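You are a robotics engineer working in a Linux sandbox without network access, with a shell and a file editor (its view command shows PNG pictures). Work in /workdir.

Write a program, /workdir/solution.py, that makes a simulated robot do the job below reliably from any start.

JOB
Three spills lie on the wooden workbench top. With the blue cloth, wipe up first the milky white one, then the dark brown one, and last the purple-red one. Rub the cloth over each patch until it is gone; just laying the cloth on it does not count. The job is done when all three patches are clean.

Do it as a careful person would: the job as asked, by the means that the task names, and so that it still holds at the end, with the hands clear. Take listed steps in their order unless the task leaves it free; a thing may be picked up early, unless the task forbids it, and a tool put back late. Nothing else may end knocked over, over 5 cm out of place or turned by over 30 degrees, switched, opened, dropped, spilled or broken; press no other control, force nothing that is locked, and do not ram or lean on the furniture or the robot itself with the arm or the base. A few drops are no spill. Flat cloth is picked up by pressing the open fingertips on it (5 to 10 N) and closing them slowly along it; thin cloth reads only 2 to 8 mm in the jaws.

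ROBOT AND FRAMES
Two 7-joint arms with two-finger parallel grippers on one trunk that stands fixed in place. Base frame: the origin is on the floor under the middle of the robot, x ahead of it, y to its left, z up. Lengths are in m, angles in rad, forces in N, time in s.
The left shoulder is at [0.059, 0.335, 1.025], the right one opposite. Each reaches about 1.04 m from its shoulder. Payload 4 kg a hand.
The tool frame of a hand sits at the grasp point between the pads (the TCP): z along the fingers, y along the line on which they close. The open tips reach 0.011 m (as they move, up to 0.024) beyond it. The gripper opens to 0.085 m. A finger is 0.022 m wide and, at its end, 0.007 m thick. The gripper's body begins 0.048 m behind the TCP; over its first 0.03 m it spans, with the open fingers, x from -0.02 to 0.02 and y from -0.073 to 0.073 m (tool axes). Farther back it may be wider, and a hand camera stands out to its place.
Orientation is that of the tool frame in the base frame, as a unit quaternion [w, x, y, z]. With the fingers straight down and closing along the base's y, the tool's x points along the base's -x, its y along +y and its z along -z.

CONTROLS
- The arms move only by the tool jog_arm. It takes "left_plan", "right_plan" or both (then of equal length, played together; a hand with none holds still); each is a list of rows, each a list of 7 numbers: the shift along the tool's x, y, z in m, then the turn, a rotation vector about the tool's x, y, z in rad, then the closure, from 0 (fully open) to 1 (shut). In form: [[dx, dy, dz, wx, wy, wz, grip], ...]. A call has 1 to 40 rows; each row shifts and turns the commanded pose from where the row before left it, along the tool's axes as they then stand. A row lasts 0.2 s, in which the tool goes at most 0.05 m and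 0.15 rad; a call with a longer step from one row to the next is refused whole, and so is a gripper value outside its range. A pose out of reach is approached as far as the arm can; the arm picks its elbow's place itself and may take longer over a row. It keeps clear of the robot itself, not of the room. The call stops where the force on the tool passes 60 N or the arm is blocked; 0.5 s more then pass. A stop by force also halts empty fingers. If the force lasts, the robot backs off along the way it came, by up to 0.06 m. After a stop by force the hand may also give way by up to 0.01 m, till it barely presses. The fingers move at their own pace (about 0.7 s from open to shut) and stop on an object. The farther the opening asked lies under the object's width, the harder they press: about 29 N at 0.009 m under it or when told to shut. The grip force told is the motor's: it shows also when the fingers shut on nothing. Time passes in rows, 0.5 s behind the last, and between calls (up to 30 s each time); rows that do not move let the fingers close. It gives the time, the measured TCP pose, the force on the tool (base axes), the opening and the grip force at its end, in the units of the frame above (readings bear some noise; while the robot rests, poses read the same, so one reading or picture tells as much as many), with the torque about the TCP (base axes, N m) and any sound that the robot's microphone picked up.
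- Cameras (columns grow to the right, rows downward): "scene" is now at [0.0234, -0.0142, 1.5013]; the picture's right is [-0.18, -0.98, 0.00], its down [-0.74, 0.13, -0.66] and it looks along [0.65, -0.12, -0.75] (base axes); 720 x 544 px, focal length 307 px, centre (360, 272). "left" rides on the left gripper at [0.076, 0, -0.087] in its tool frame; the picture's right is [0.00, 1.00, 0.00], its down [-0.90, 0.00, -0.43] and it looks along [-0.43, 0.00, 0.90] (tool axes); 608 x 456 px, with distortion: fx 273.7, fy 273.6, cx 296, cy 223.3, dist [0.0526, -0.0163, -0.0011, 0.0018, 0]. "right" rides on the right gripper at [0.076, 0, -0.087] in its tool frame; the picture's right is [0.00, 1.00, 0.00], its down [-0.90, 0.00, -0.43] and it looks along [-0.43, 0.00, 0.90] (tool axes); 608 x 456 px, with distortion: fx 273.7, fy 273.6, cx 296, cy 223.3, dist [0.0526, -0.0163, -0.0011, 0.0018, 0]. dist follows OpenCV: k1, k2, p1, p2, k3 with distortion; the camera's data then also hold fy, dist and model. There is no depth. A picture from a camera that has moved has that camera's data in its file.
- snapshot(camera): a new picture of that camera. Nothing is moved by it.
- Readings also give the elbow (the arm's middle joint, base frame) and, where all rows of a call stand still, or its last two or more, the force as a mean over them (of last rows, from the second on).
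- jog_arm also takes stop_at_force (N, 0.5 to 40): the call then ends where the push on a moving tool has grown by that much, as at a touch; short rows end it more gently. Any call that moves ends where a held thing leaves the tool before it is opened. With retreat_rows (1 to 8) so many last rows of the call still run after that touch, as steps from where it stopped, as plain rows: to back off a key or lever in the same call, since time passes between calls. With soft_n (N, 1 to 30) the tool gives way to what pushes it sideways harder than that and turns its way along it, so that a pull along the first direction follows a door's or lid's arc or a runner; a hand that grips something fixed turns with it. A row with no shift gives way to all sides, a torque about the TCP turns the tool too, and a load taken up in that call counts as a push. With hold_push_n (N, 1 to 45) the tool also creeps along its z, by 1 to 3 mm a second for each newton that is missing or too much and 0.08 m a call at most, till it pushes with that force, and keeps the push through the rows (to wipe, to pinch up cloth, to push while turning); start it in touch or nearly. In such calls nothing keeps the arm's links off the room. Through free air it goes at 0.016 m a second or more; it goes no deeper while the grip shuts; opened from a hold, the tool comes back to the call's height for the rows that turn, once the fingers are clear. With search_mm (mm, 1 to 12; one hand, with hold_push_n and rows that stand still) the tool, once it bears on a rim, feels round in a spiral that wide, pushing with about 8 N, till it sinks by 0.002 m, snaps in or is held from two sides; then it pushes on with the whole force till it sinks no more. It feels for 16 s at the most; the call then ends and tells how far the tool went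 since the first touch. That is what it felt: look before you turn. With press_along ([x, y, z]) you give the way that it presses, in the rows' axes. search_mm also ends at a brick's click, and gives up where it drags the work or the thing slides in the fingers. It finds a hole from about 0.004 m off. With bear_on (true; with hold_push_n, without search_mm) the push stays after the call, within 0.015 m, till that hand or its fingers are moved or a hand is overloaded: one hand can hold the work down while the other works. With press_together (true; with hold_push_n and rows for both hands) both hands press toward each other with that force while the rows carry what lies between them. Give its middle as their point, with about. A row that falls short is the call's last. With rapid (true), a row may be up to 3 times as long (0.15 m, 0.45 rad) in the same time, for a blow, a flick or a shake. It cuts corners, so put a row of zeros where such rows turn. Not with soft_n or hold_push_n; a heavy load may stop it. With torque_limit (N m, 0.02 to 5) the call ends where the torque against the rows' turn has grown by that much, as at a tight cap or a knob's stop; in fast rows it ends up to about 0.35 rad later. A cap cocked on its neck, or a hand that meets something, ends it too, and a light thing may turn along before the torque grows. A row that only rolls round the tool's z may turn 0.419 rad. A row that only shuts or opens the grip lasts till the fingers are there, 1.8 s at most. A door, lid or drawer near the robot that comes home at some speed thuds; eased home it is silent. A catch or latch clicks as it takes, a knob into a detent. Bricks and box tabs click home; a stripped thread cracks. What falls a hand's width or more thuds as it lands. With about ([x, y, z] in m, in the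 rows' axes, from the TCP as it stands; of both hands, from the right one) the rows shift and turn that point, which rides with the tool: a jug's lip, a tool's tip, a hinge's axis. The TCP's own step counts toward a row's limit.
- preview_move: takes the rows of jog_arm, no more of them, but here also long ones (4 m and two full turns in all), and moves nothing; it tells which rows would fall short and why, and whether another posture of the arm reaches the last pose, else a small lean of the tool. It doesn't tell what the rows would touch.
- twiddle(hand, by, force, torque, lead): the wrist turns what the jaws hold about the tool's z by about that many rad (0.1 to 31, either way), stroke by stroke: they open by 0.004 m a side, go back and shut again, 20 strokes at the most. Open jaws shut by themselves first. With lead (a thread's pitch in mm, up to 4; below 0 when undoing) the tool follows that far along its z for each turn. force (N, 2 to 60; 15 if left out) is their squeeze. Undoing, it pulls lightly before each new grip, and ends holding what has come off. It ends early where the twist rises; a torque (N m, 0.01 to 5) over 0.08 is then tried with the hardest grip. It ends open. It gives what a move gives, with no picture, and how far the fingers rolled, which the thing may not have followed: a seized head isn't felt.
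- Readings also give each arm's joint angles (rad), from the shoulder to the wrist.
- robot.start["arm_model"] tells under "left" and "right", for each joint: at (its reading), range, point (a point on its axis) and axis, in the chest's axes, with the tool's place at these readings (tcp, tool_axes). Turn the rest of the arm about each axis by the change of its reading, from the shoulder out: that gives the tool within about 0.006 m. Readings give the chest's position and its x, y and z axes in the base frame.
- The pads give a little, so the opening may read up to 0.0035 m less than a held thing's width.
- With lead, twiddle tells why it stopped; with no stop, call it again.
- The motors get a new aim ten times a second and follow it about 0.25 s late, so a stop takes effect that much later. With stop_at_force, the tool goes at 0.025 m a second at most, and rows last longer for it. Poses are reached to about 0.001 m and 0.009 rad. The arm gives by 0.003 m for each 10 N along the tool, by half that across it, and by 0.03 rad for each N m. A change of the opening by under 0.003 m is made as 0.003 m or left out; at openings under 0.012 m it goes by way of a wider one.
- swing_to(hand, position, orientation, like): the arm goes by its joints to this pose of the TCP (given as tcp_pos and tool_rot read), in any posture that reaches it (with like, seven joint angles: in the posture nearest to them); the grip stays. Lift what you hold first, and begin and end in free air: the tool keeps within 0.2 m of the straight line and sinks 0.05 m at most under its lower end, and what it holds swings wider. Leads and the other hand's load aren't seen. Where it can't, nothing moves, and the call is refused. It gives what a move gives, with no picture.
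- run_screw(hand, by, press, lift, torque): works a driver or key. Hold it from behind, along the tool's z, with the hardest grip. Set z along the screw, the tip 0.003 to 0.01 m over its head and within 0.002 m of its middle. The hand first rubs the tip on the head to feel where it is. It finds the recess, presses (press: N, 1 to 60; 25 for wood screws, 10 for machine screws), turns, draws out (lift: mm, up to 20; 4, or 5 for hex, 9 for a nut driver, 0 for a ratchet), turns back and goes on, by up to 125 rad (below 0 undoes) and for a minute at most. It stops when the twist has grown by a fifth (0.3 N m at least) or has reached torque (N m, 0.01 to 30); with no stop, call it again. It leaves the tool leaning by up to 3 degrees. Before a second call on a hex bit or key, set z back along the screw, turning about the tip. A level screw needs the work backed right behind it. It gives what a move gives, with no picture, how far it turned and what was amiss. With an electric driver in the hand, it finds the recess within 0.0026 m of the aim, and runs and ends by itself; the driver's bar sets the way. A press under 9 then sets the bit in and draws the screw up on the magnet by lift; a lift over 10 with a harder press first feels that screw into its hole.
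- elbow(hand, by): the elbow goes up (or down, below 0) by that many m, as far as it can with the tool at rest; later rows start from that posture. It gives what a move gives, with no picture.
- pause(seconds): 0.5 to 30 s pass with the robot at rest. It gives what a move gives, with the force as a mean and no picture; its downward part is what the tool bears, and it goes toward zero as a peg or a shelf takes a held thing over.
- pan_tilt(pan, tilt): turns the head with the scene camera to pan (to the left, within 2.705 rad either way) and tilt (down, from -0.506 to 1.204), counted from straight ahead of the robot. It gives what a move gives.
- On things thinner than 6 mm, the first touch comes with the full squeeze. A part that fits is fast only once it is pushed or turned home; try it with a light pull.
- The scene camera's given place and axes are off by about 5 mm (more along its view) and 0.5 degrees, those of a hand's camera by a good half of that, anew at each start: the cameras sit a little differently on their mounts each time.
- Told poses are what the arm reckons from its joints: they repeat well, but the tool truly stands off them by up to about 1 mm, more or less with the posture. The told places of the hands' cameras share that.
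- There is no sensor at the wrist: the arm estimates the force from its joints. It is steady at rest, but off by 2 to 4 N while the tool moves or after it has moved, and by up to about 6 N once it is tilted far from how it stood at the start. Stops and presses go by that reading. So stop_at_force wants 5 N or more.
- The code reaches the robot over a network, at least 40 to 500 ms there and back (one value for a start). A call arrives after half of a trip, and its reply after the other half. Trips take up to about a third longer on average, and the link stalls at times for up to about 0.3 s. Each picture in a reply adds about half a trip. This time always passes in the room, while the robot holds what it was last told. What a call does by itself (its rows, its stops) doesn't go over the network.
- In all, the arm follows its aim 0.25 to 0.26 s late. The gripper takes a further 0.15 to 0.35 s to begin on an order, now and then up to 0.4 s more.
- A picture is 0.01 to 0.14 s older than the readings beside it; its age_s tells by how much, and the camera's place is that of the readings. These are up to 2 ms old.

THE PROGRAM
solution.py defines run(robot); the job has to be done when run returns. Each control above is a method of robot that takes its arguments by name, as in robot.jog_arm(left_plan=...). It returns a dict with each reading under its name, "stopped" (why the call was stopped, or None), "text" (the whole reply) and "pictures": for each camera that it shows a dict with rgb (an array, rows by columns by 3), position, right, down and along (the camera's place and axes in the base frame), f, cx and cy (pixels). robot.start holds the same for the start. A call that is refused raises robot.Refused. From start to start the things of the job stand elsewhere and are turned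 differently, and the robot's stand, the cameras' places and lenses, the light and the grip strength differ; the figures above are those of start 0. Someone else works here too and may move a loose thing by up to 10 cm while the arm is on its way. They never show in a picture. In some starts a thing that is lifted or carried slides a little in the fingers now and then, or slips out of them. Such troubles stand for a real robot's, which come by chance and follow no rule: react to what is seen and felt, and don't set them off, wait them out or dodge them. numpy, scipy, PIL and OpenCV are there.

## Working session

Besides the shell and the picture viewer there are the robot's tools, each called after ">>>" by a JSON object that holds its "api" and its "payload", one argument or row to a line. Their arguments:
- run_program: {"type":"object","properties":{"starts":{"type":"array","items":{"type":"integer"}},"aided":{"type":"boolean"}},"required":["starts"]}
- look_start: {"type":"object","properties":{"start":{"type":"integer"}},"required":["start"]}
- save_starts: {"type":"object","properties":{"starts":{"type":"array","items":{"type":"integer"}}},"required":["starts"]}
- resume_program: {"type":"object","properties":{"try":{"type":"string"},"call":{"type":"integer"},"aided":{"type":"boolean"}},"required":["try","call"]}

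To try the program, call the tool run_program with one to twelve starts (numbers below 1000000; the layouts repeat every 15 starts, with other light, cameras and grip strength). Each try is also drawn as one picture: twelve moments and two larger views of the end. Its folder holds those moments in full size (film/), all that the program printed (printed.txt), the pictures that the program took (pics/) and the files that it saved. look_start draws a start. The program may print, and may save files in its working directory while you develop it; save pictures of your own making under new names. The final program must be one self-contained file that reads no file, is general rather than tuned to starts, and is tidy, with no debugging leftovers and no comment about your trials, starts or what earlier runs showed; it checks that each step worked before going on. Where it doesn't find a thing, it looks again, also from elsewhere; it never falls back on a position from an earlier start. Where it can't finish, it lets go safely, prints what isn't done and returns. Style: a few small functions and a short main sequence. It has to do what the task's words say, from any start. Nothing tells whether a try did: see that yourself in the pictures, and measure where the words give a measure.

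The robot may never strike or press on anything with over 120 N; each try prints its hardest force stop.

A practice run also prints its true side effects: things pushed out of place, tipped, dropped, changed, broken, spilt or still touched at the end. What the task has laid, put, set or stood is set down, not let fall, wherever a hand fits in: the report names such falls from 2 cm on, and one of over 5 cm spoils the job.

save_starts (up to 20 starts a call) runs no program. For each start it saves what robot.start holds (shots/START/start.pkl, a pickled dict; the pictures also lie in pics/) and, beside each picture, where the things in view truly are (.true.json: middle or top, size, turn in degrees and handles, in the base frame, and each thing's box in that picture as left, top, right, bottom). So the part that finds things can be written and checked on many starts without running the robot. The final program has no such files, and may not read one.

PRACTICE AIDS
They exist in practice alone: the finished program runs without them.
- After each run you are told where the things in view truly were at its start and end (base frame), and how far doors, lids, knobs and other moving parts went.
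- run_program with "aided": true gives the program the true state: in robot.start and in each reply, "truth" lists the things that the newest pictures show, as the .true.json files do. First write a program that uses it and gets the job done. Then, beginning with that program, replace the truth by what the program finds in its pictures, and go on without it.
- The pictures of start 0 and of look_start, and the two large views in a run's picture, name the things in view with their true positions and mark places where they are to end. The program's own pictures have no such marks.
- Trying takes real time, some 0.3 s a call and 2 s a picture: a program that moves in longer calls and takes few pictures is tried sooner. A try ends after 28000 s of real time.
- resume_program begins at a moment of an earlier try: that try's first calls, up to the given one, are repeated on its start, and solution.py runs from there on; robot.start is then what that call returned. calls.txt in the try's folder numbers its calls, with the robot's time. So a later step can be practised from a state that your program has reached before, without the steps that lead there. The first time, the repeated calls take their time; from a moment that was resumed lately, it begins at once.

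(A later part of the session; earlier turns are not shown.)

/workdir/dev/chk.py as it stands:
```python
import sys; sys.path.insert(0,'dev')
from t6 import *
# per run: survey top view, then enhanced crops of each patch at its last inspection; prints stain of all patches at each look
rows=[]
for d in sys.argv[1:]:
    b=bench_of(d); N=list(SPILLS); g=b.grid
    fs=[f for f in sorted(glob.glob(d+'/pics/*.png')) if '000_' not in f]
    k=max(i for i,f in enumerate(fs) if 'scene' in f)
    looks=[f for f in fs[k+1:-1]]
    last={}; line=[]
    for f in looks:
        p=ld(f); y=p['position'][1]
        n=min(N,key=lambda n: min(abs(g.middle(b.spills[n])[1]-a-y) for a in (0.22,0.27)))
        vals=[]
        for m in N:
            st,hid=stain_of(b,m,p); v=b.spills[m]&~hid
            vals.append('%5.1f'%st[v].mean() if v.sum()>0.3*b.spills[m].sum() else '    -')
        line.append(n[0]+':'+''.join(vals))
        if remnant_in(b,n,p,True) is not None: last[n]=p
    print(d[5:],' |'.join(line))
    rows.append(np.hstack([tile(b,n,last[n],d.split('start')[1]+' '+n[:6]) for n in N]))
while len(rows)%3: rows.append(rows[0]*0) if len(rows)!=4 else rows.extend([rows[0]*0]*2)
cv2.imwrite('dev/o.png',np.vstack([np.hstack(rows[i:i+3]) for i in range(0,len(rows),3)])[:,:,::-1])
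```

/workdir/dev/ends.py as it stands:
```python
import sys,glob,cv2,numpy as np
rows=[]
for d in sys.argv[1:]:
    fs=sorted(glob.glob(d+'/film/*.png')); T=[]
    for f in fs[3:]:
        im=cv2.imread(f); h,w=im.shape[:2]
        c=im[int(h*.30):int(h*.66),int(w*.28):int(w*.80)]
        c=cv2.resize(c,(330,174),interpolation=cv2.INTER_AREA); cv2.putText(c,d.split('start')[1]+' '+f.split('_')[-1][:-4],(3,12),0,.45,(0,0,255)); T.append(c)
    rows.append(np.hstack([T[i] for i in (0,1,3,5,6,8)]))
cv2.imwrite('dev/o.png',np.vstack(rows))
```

View /workdir/dev/o.png

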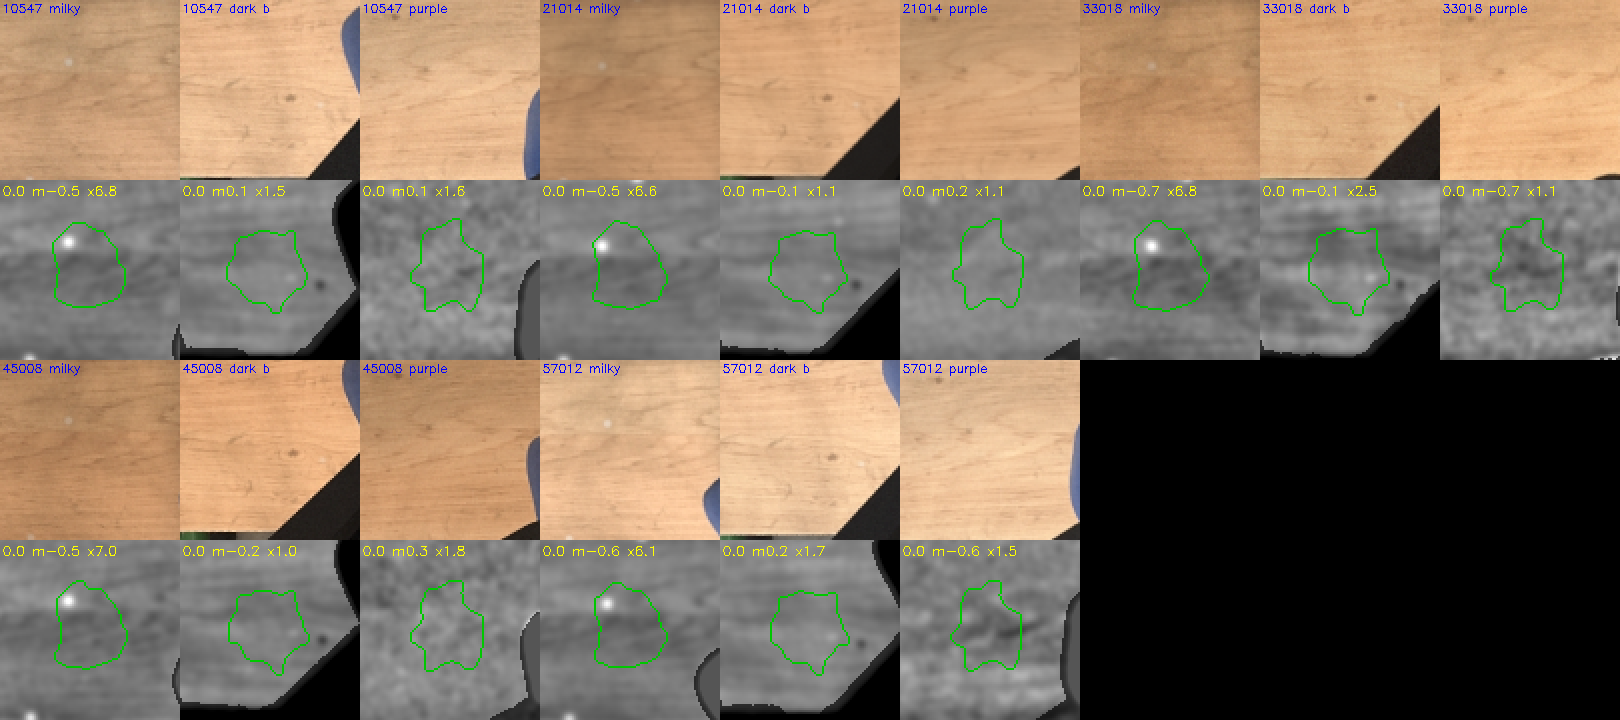

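View /workdir/dev/o2.png

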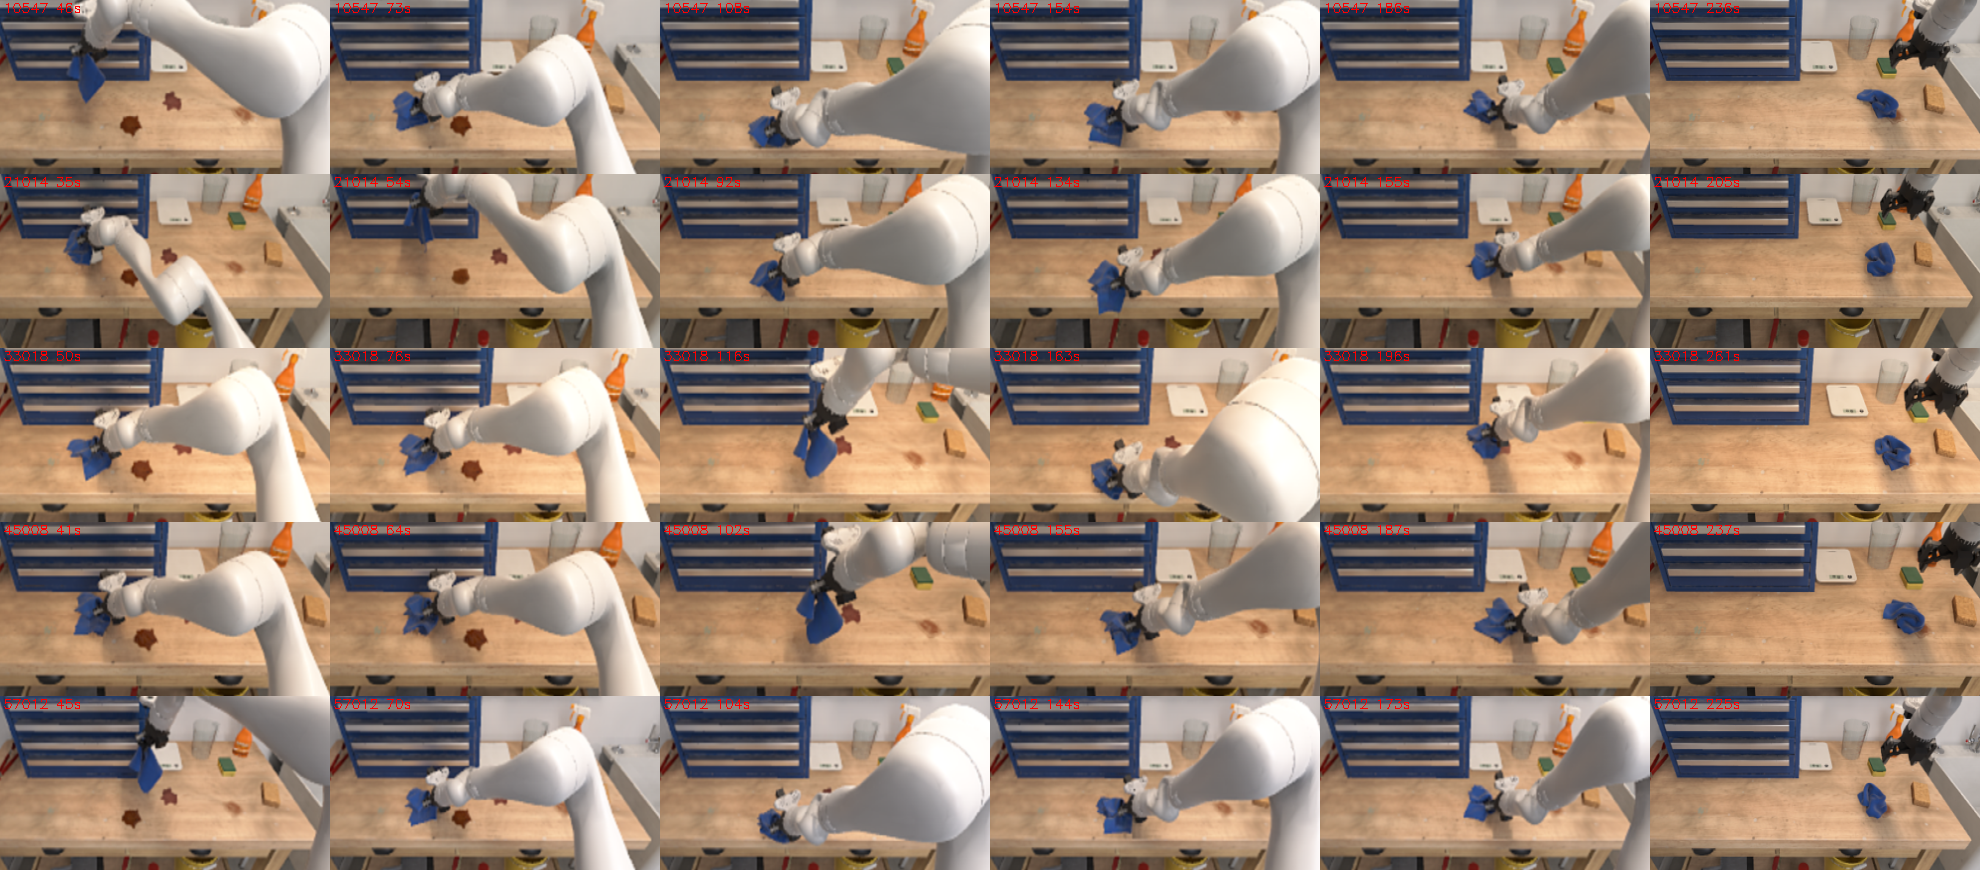

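>>> {"api": "run_program", "payload": {
  "starts": [150001,300004,450005,600011,750013]
}}

```text
start 150001: the program ran to its end; ended at 221 s after 76 calls; force stops 0; side effects: none; picture: runs/017_start150001/film.png
truly, at the start (base frame, m): microfibre cloth middle [0.742, -0.372, 0.883], its own corners [[0.619, -0.246, 0.883], [0.615, -0.485, 0.883], [0.856, -0.492, 0.883], [0.861, -0.253, 0.883]], 100% lying open
truly, at the end (base frame, m): microfibre cloth middle [0.758, -0.385, 0.899], its own corners [[0.708, -0.381, 0.884], [0.743, -0.427, 0.882], [0.776, -0.381, 0.883], [0.799, -0.371, 0.889]], 25% lying open; sanding block middle [0.778, -0.59, 0.895], turned -20.0 degrees; vice screw bar middle [0.508, 0.67, 0.926], turned to -0.0 degrees (shut 0.0, open 200.0); vice jaw middle [0.583, 0.67, 0.95], slid to -0.0 (shut 0.0, open 0.08); kitchen scale tare button middle [0.952, -0.291, 0.899], slid to -0.0 (shut 0.0, open 0.002); sponge middle [0.95, -0.546, 0.896]; right workbench drawer middle [0.808, -0.272, 0.741], slid to 0.0 (shut 0.0, open 0.385); measuring jug middle [1.078, -0.456, 0.952], turned -60.0 degrees
truly, parts that move: vice screw bar turns from 0 (shut) to 200 (open) degrees: -0 at the start, -0 to -0 on the way, -0 at the end; vice jaw slides from 0 (shut) to 80 (open) mm: -0 at the start, -0 to -0 on the way, -0 at the end; kitchen scale tare button slides from 0 (shut) to 2 (open) mm: -0 at the start, -0 to -0 on the way, -0 at the end; right workbench drawer slides from 0 (shut) to 385 (open) mm: 0 at the start, 0 to 0 on the way, 0 at the end; bucket handle turns from 93 (shut) to -93 (open) degrees: 93 at the start, 93 to 93 on the way, 93 at the end; small spray bottle trigger turns from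 0 (shut) to 20 (open) degrees: -0 at the start, -0 to -0 on the way, -0 at the end; bottom tool chest drawer slides from 0 (shut) to 215 (open) mm: 0 at the start, 0 to 0 on the way, 0 at the end; third tool chest drawer slides from 0 (shut) to 215 (open) mm: 0 at the start, 0 to 0 on the way, 0 at the end
The milky white spill is gone.
The dark brown spill is gone.
The purple-red spill is gone.

start 300004: the program ran to its end; ended at 219 s after 76 calls; force stops 0; side effects: none; picture: runs/017_start300004/film.png
truly, at the start (base frame, m): microfibre cloth middle [0.692, -0.372, 0.883], its own corners [[0.569, -0.246, 0.883], [0.565, -0.485, 0.883], [0.806, -0.492, 0.883], [0.811, -0.253, 0.883]], 100% lying open
truly, at the end (base frame, m): microfibre cloth middle [0.689, -0.34, 0.9], its own corners [[0.631, -0.338, 0.886], [0.643, -0.334, 0.882], [0.733, -0.366, 0.883], [0.718, -0.281, 0.883]], 26% lying open; vice jaw middle [0.533, 0.67, 0.95], slid to -0.0 (shut 0.0, open 0.08); vice screw bar middle [0.458, 0.67, 0.926], turned to -0.0 degrees (shut 0.0, open 200.0); sanding block middle [0.728, -0.59, 0.895], turned -20.0 degrees; right workbench drawer middle [0.758, -0.272, 0.741], slid to 0.0 (shut 0.0, open 0.385); kitchen scale tare button middle [0.954, -0.245, 0.899], slid to -0.0 (shut 0.0, open 0.002); sponge middle [0.952, -0.5, 0.896]
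truly, parts that move: vice jaw slides from 0 (shut) to 80 (open) mm: -0 at the start, -0 to -0 on the way, -0 at the end; vice screw bar turns from 0 (shut) to 200 (open) degrees: -0 at the start, -0 to -0 on the way, -0 at the end; right workbench drawer slides from 0 (shut) to 385 (open) mm: 0 at the start, 0 to 0 on the way, 0 at the end; kitchen scale tare button slides from 0 (shut) to 2 (open) mm: -0 at the start, -0 to -0 on the way, -0 at the end; bucket handle turns from 93 (shut) to -93 (open) degrees: 93 at the start, 93 to 93 on the way, 93 at the end; bottom tool chest drawer slides from 0 (shut) to 215 (open) mm: 0 at the start, 0 to 0 on the way, 0 at the end; third tool chest drawer slides from 0 (shut) to 215 (open) mm: 0 at the start, 0 to 0 on the way, 0 at the end; second tool chest drawer slides from 0 (shut) to 215 (open) mm: 0 at the start, 0 to 0 on the way, 0 at the end
The milky white spill is gone.
The dark brown spill is gone.
The purple-red spill is gone.

start 450005: the program ran to its end; ended at 199 s after 76 calls; force stops 0; side effects: none; picture: runs/017_start450005/film.png
truly, at the start (base frame, m): microfibre cloth middle [0.692, -0.372, 0.883], its own corners [[0.569, -0.246, 0.883], [0.565, -0.485, 0.883], [0.806, -0.492, 0.883], [0.811, -0.253, 0.883]], 100% lying open
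truly, at the end (base frame, m): microfibre cloth middle [0.691, -0.392, 0.9], its own corners [[0.636, -0.408, 0.882], [0.681, -0.425, 0.882], [0.734, -0.434, 0.889], [0.739, -0.315, 0.883]], 25% lying open; vice jaw middle [0.533, 0.67, 0.95], slid to -0.0 (shut 0.0, open 0.08); vice screw bar middle [0.458, 0.67, 0.926], turned to -0.0 degrees (shut 0.0, open 200.0); sanding block middle [0.728, -0.59, 0.895], turned -20.0 degrees; sponge middle [0.943, -0.5, 0.896]; right workbench drawer middle [0.758, -0.272, 0.741], slid to 0.0 (shut 0.0, open 0.385)
truly, parts that move: vice jaw slides from 0 (shut) to 80 (open) mm: -0 at the start, -0 to -0 on the way, -0 at the end; vice screw bar turns from 0 (shut) to 200 (open) degrees: -0 at the start, -0 to -0 on the way, -0 at the end; right workbench drawer slides from 0 (shut) to 385 (open) mm: 0 at the start, 0 to 0 on the way, 0 at the end; kitchen scale tare button slides from 0 (shut) to 2 (open) mm: -0 at the start, -0 to -0 on the way, -0 at the end; bucket handle turns from 93 (shut) to -93 (open) degrees: 93 at the start, 93 to 93 on the way, 93 at the end; bottom tool chest drawer slides from 0 (shut) to 215 (open) mm: 0 at the start, 0 to 0 on the way, 0 at the end; third tool chest drawer slides from 0 (shut) to 215 (open) mm: 0 at the start, 0 to 0 on the way, 0 at the end; second tool chest drawer slides from 0 (shut) to 215 (open) mm: 0 at the start, 0 to 0 on the way, 0 at the end
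The milky white spill is gone.
The dark brown spill is gone.
The purple-red spill is gone.

start 600011: the program ran to its end; ended at 235 s after 85 calls; force stops 0; side effects: none; picture: runs/017_start600011/film.png
truly, at the start (base frame, m): microfibre cloth middle [0.692, -0.372, 0.883], its own corners [[0.569, -0.246, 0.883], [0.565, -0.485, 0.883], [0.806, -0.492, 0.883], [0.811, -0.253, 0.883]], 100% lying open
truly, at the end (base frame, m): microfibre cloth middle [0.694, -0.357, 0.901], its own corners [[0.627, -0.322, 0.883], [0.642, -0.335, 0.883], [0.731, -0.343, 0.883], [0.698, -0.331, 0.884]], 22% lying open; vice jaw middle [0.533, 0.67, 0.95], slid to -0.0 (shut 0.0, open 0.08); vice screw bar middle [0.458, 0.67, 0.926], turned to -0.0 degrees (shut 0.0, open 200.0); sanding block middle [0.728, -0.59, 0.895], turned -20.0 degrees; sponge middle [0.9, -0.474, 0.896]; kitchen scale tare button middle [0.902, -0.219, 0.899], slid to -0.0 (shut 0.0, open 0.002); right workbench drawer middle [0.758, -0.272, 0.741], slid to 0.0 (shut 0.0, open 0.385); measuring jug middle [1.028, -0.385, 0.952], turned -60.0 degrees
truly, parts that move: right workbench drawer slides from 0 (shut) to 385 (open) mm: 0 at the start, 0 to 0 on the way, 0 at the end; vice jaw slides from 0 (shut) to 80 (open) mm: -0 at the start, -0 to -0 on the way, -0 at the end; vice screw bar turns from 0 (shut) to 200 (open) degrees: -0 at the start, -0 to -0 on the way, -0 at the end; kitchen scale tare button slides from 0 (shut) to 2 (open) mm: -0 at the start, -0 to -0 on the way, -0 at the end; small spray bottle trigger turns from 0 (shut) to 20 (open) degrees: -0 at the start, -0 to -0 on the way, -0 at the end; bucket handle turns from 93 (shut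) to -93 (open) degrees: 93 at the start, 93 to 93 on the way, 93 at the end; bottom tool chest drawer slides from 0 (shut) to 215 (open) mm: 0 at the start, 0 to 0 on the way, 0 at the end; third tool chest drawer slides from 0 (shut) to 215 (open) mm: 0 at the start, 0 to 0 on the way, 0 at the end
The milky white spill is gone.
The dark brown spill is gone.
The purple-red spill is gone.

start 750013: the program ran to its end; ended at 238 s after 77 calls; force stops 0; side effects: none; picture: runs/017_start750013/film.png
truly, at the start (base frame, m): microfibre cloth middle [0.742, -0.372, 0.883], its own corners [[0.619, -0.246, 0.883], [0.615, -0.485, 0.883], [0.856, -0.492, 0.883], [0.861, -0.253, 0.883]], 100% lying open
truly, at the end (base frame, m): microfibre cloth middle [0.744, -0.378, 0.9], its own corners [[0.688, -0.341, 0.89], [0.717, -0.384, 0.883], [0.788, -0.356, 0.883], [0.809, -0.358, 0.884]], 28% lying open; vice screw bar middle [0.508, 0.67, 0.926], turned to -0.0 degrees (shut 0.0, open 200.0); sanding block middle [0.778, -0.59, 0.895], turned -20.0 degrees; vice jaw middle [0.583, 0.67, 0.95], slid to -0.0 (shut 0.0, open 0.08); kitchen scale tare button middle [0.952, -0.287, 0.899], slid to -0.0 (shut 0.0, open 0.002); sponge middle [0.95, -0.542, 0.896]; right workbench drawer middle [0.808, -0.272, 0.741], slid to 0.0 (shut 0.0, open 0.385)
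truly, parts that move: vice screw bar turns from 0 (shut) to 200 (open) degrees: -0 at the start, -0 to -0 on the way, -0 at the end; vice jaw slides from 0 (shut) to 80 (open) mm: -0 at the start, -0 to -0 on the way, -0 at the end; kitchen scale tare button slides from 0 (shut) to 2 (open) mm: -0 at the start, -0 to -0 on the way, -0 at the end; right workbench drawer slides from 0 (shut) to 385 (open) mm: 0 at the start, 0 to 0 on the way, 0 at the end; bucket handle turns from 93 (shut) to -93 (open) degrees: 93 at the start, 93 to 93 on the way, 93 at the end; small spray bottle trigger turns from 0 (shut) to 20 (open) degrees: -0 at the start, -0 to -0 on the way, -0 at the end; bottom tool chest drawer slides from 0 (shut) to 215 (open) mm: 0 at the start, 0 to 0 on the way, 0 at the end; third tool chest drawer slides from 0 (shut) to 215 (open) mm: 0 at the start, 0 to 0 on the way, 0 at the end
The milky white spill is gone.
The dark brown spill is gone.
The purple-red spill is gone.
```

```bash
cd /workdir && md5sum solution.py && python dev/ends.py runs/017_* && cp dev/o.png dev/o2.png && python dev/chk.py runs/017_*; grep -n "open(\|imwrite\|truth\|pickle" solution.py
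```

```text
5cea9273d86aadb3b62de15dc8271884  solution.py
017_start150001 m:  0.2    - 45.4 |m: -0.7    - 48.6 |d: -1.2  2.3    - |d: -1.1  0.1    - |p:    -    -  0.8 |p:    -    - -0.5
017_start300004 m:  0.4    - 44.5 |m: -0.4    - 44.5 |d: -1.0  2.5    - |d: -0.9  0.1    - |p:    -    -  1.1 |p:    -    - -0.0
017_start450005 m:  0.1    - 42.4 |m: -0.6    - 43.5 |d: -1.3  2.5    - |d: -1.4  0.1    - |p:    -    -  1.1 |p:    -    - -0.4
017_start600011 m:  0.1    - 45.2 |m: -0.7    - 45.6 |d: -1.0  2.6    - |d: -1.1  0.0    - |d: -1.1 -0.0    - |p:    -    -  1.0 |p:    -    - -0.9
017_start750013 m:  0.1 32.0 44.9 |m: -0.7 32.6 46.3 |d: -1.0  1.5    - |d: -1.0  0.1    - |p:    -    -  0.9 |p:    -    - -0.4
```

View /workdir/dev/o.png

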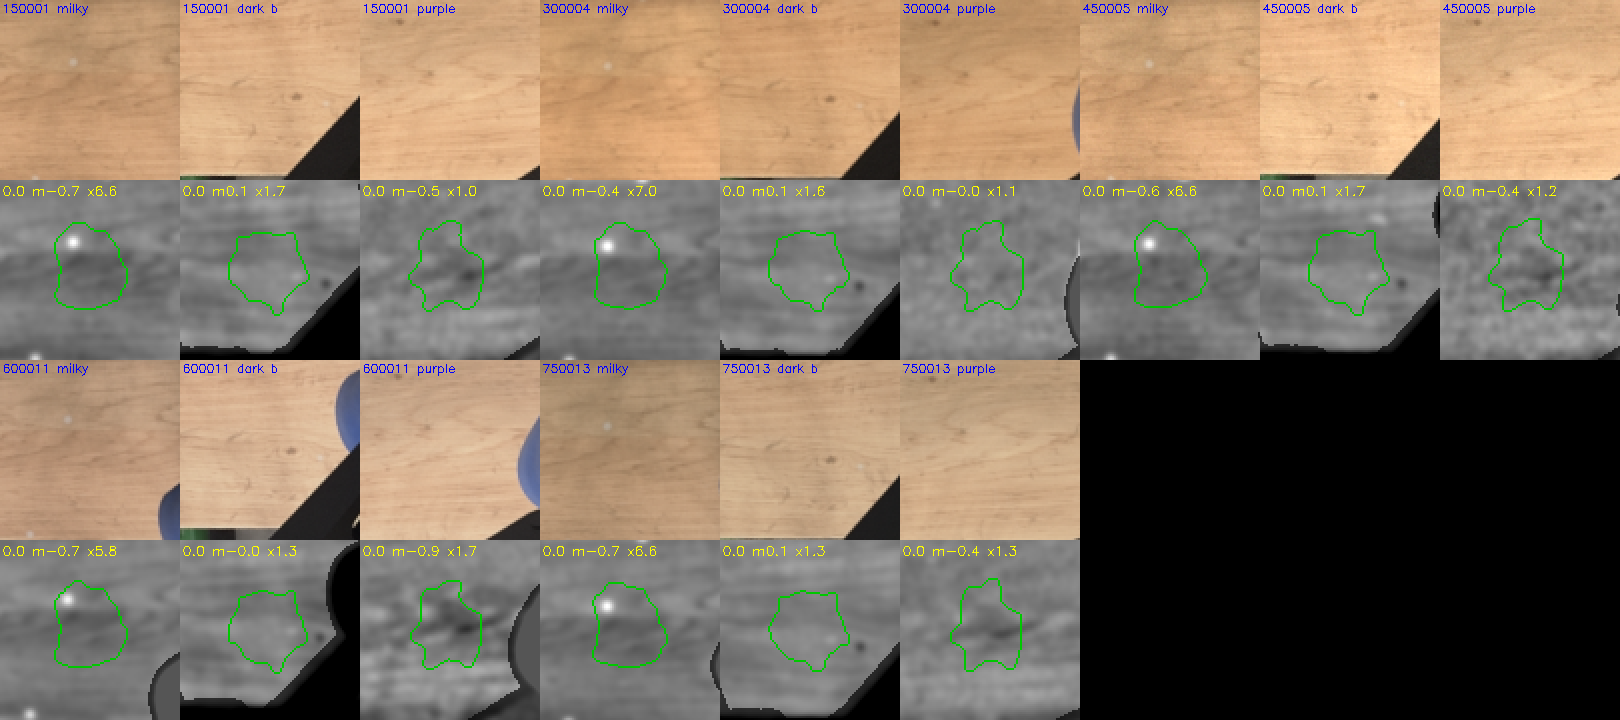

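View /workdir/dev/o2.png

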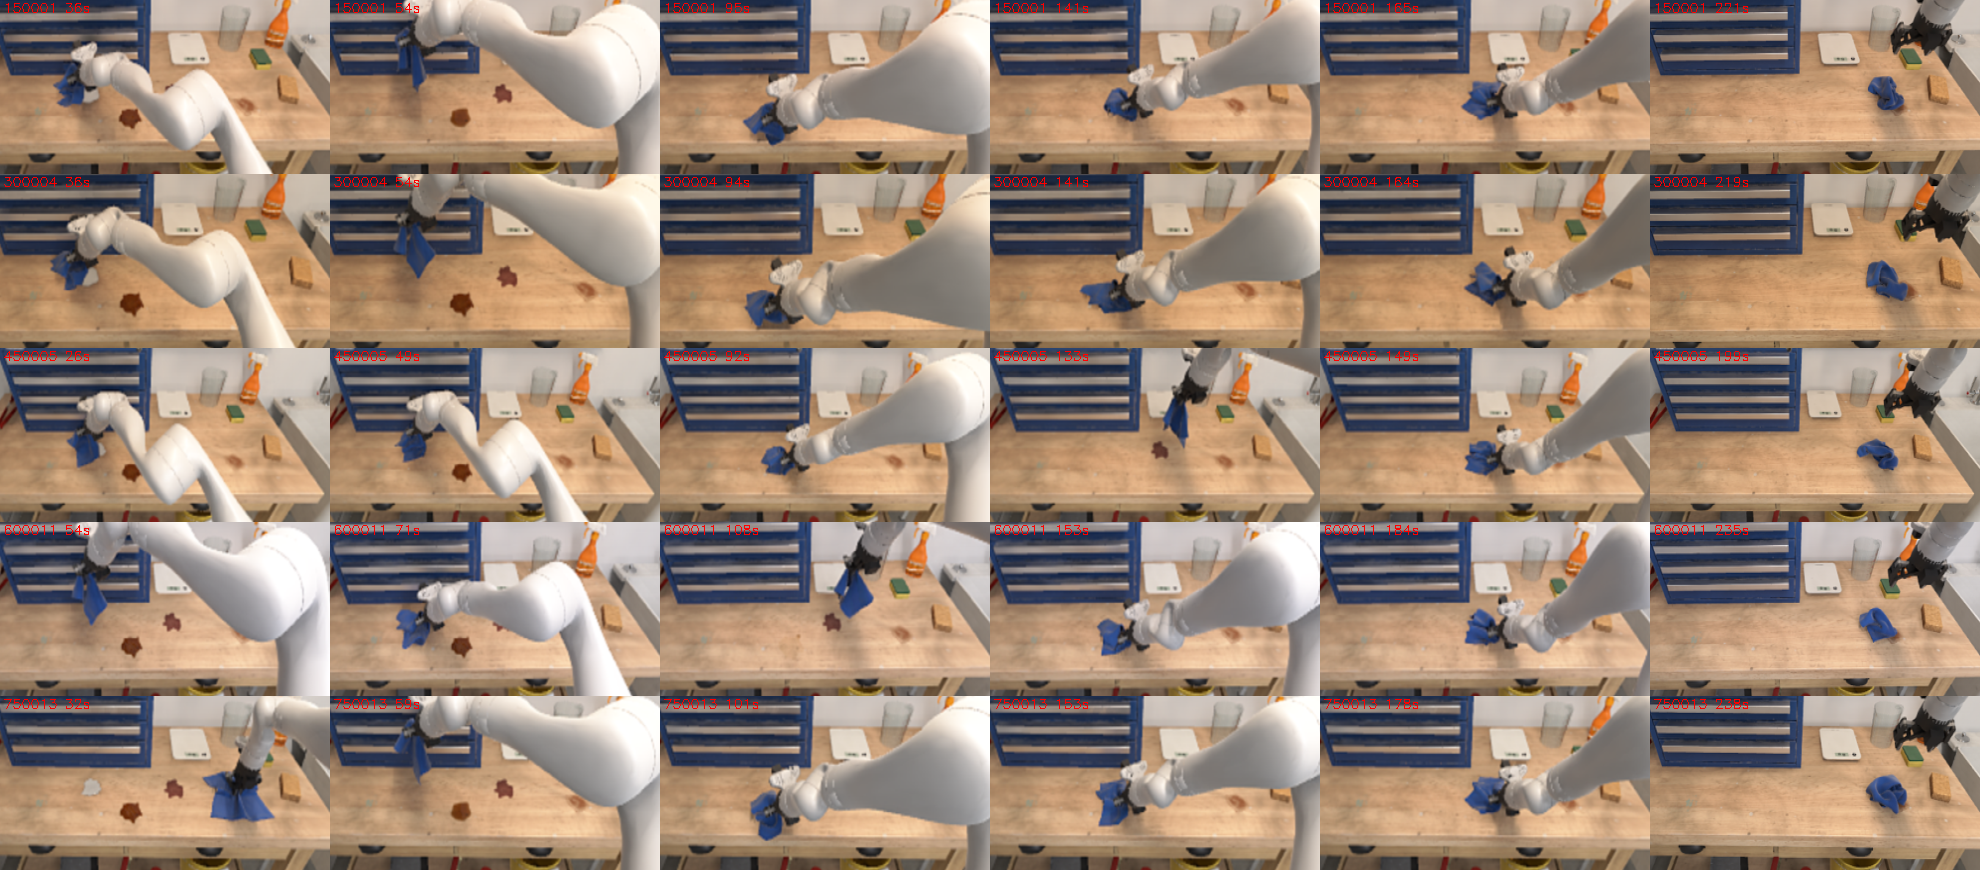

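```bash
cd /workdir && cat > dev/brown.py <<'EOF'
import sys,glob,cv2,numpy as np
cols=[]
for d in sorted(glob.glob('runs/01[567]_*')):
    fs=sorted(glob.glob(d+'/film/*.png')); T=[]
    ims=[cv2.imread(f) for f in fs]
    h,w=ims[0].shape[:2]
    a=np.log(cv2.GaussianBlur(ims[2],(0,0),2).astype('f4')+8); e=np.log(cv2.GaussianBlur(ims[-1],(0,0),2).astype('f4')+8)
    sc=(e[...,0]-a[...,0])*((a[...,2]-a[...,0])>0.8)*((e[...,2]-e[...,0])>0.25)*(e.mean(-1)>4.6)
    sc=cv2.GaussianBlur(sc,(0,0),3); y,x=np.unravel_index(sc.argmax(),sc.shape)
    for f,im in list(zip(fs,ims))[2:6]:
        c=cv2.resize(im[y-30:y+18,x-42:x+22],None,fx=2,fy=2,interpolation=cv2.INTER_CUBIC)
        cv2.putText(c,d.split('start')[1]+' '+f.split('_')[-1][:-4],(2,92),0,.4,(0,0,0)); T.append(c)
    cols.append(np.vstack(T))
cv2.imwrite('dev/o.png',np.hstack(cols))
EOF
python dev/brown.py
```

```text
(no output)
```

View /workdir/dev/o.png

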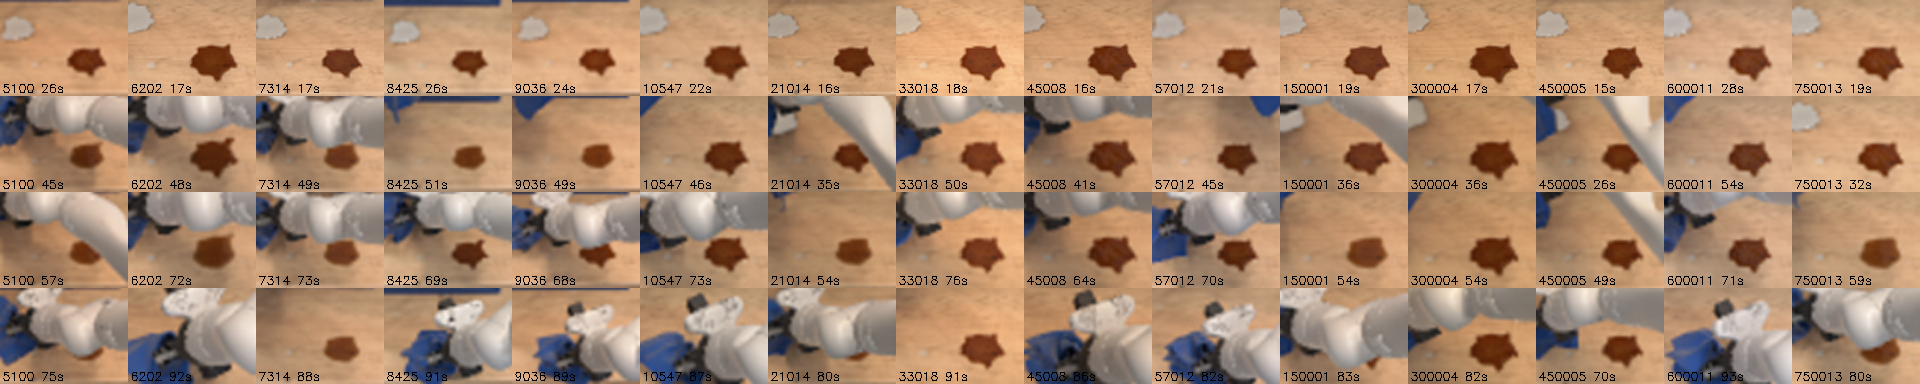

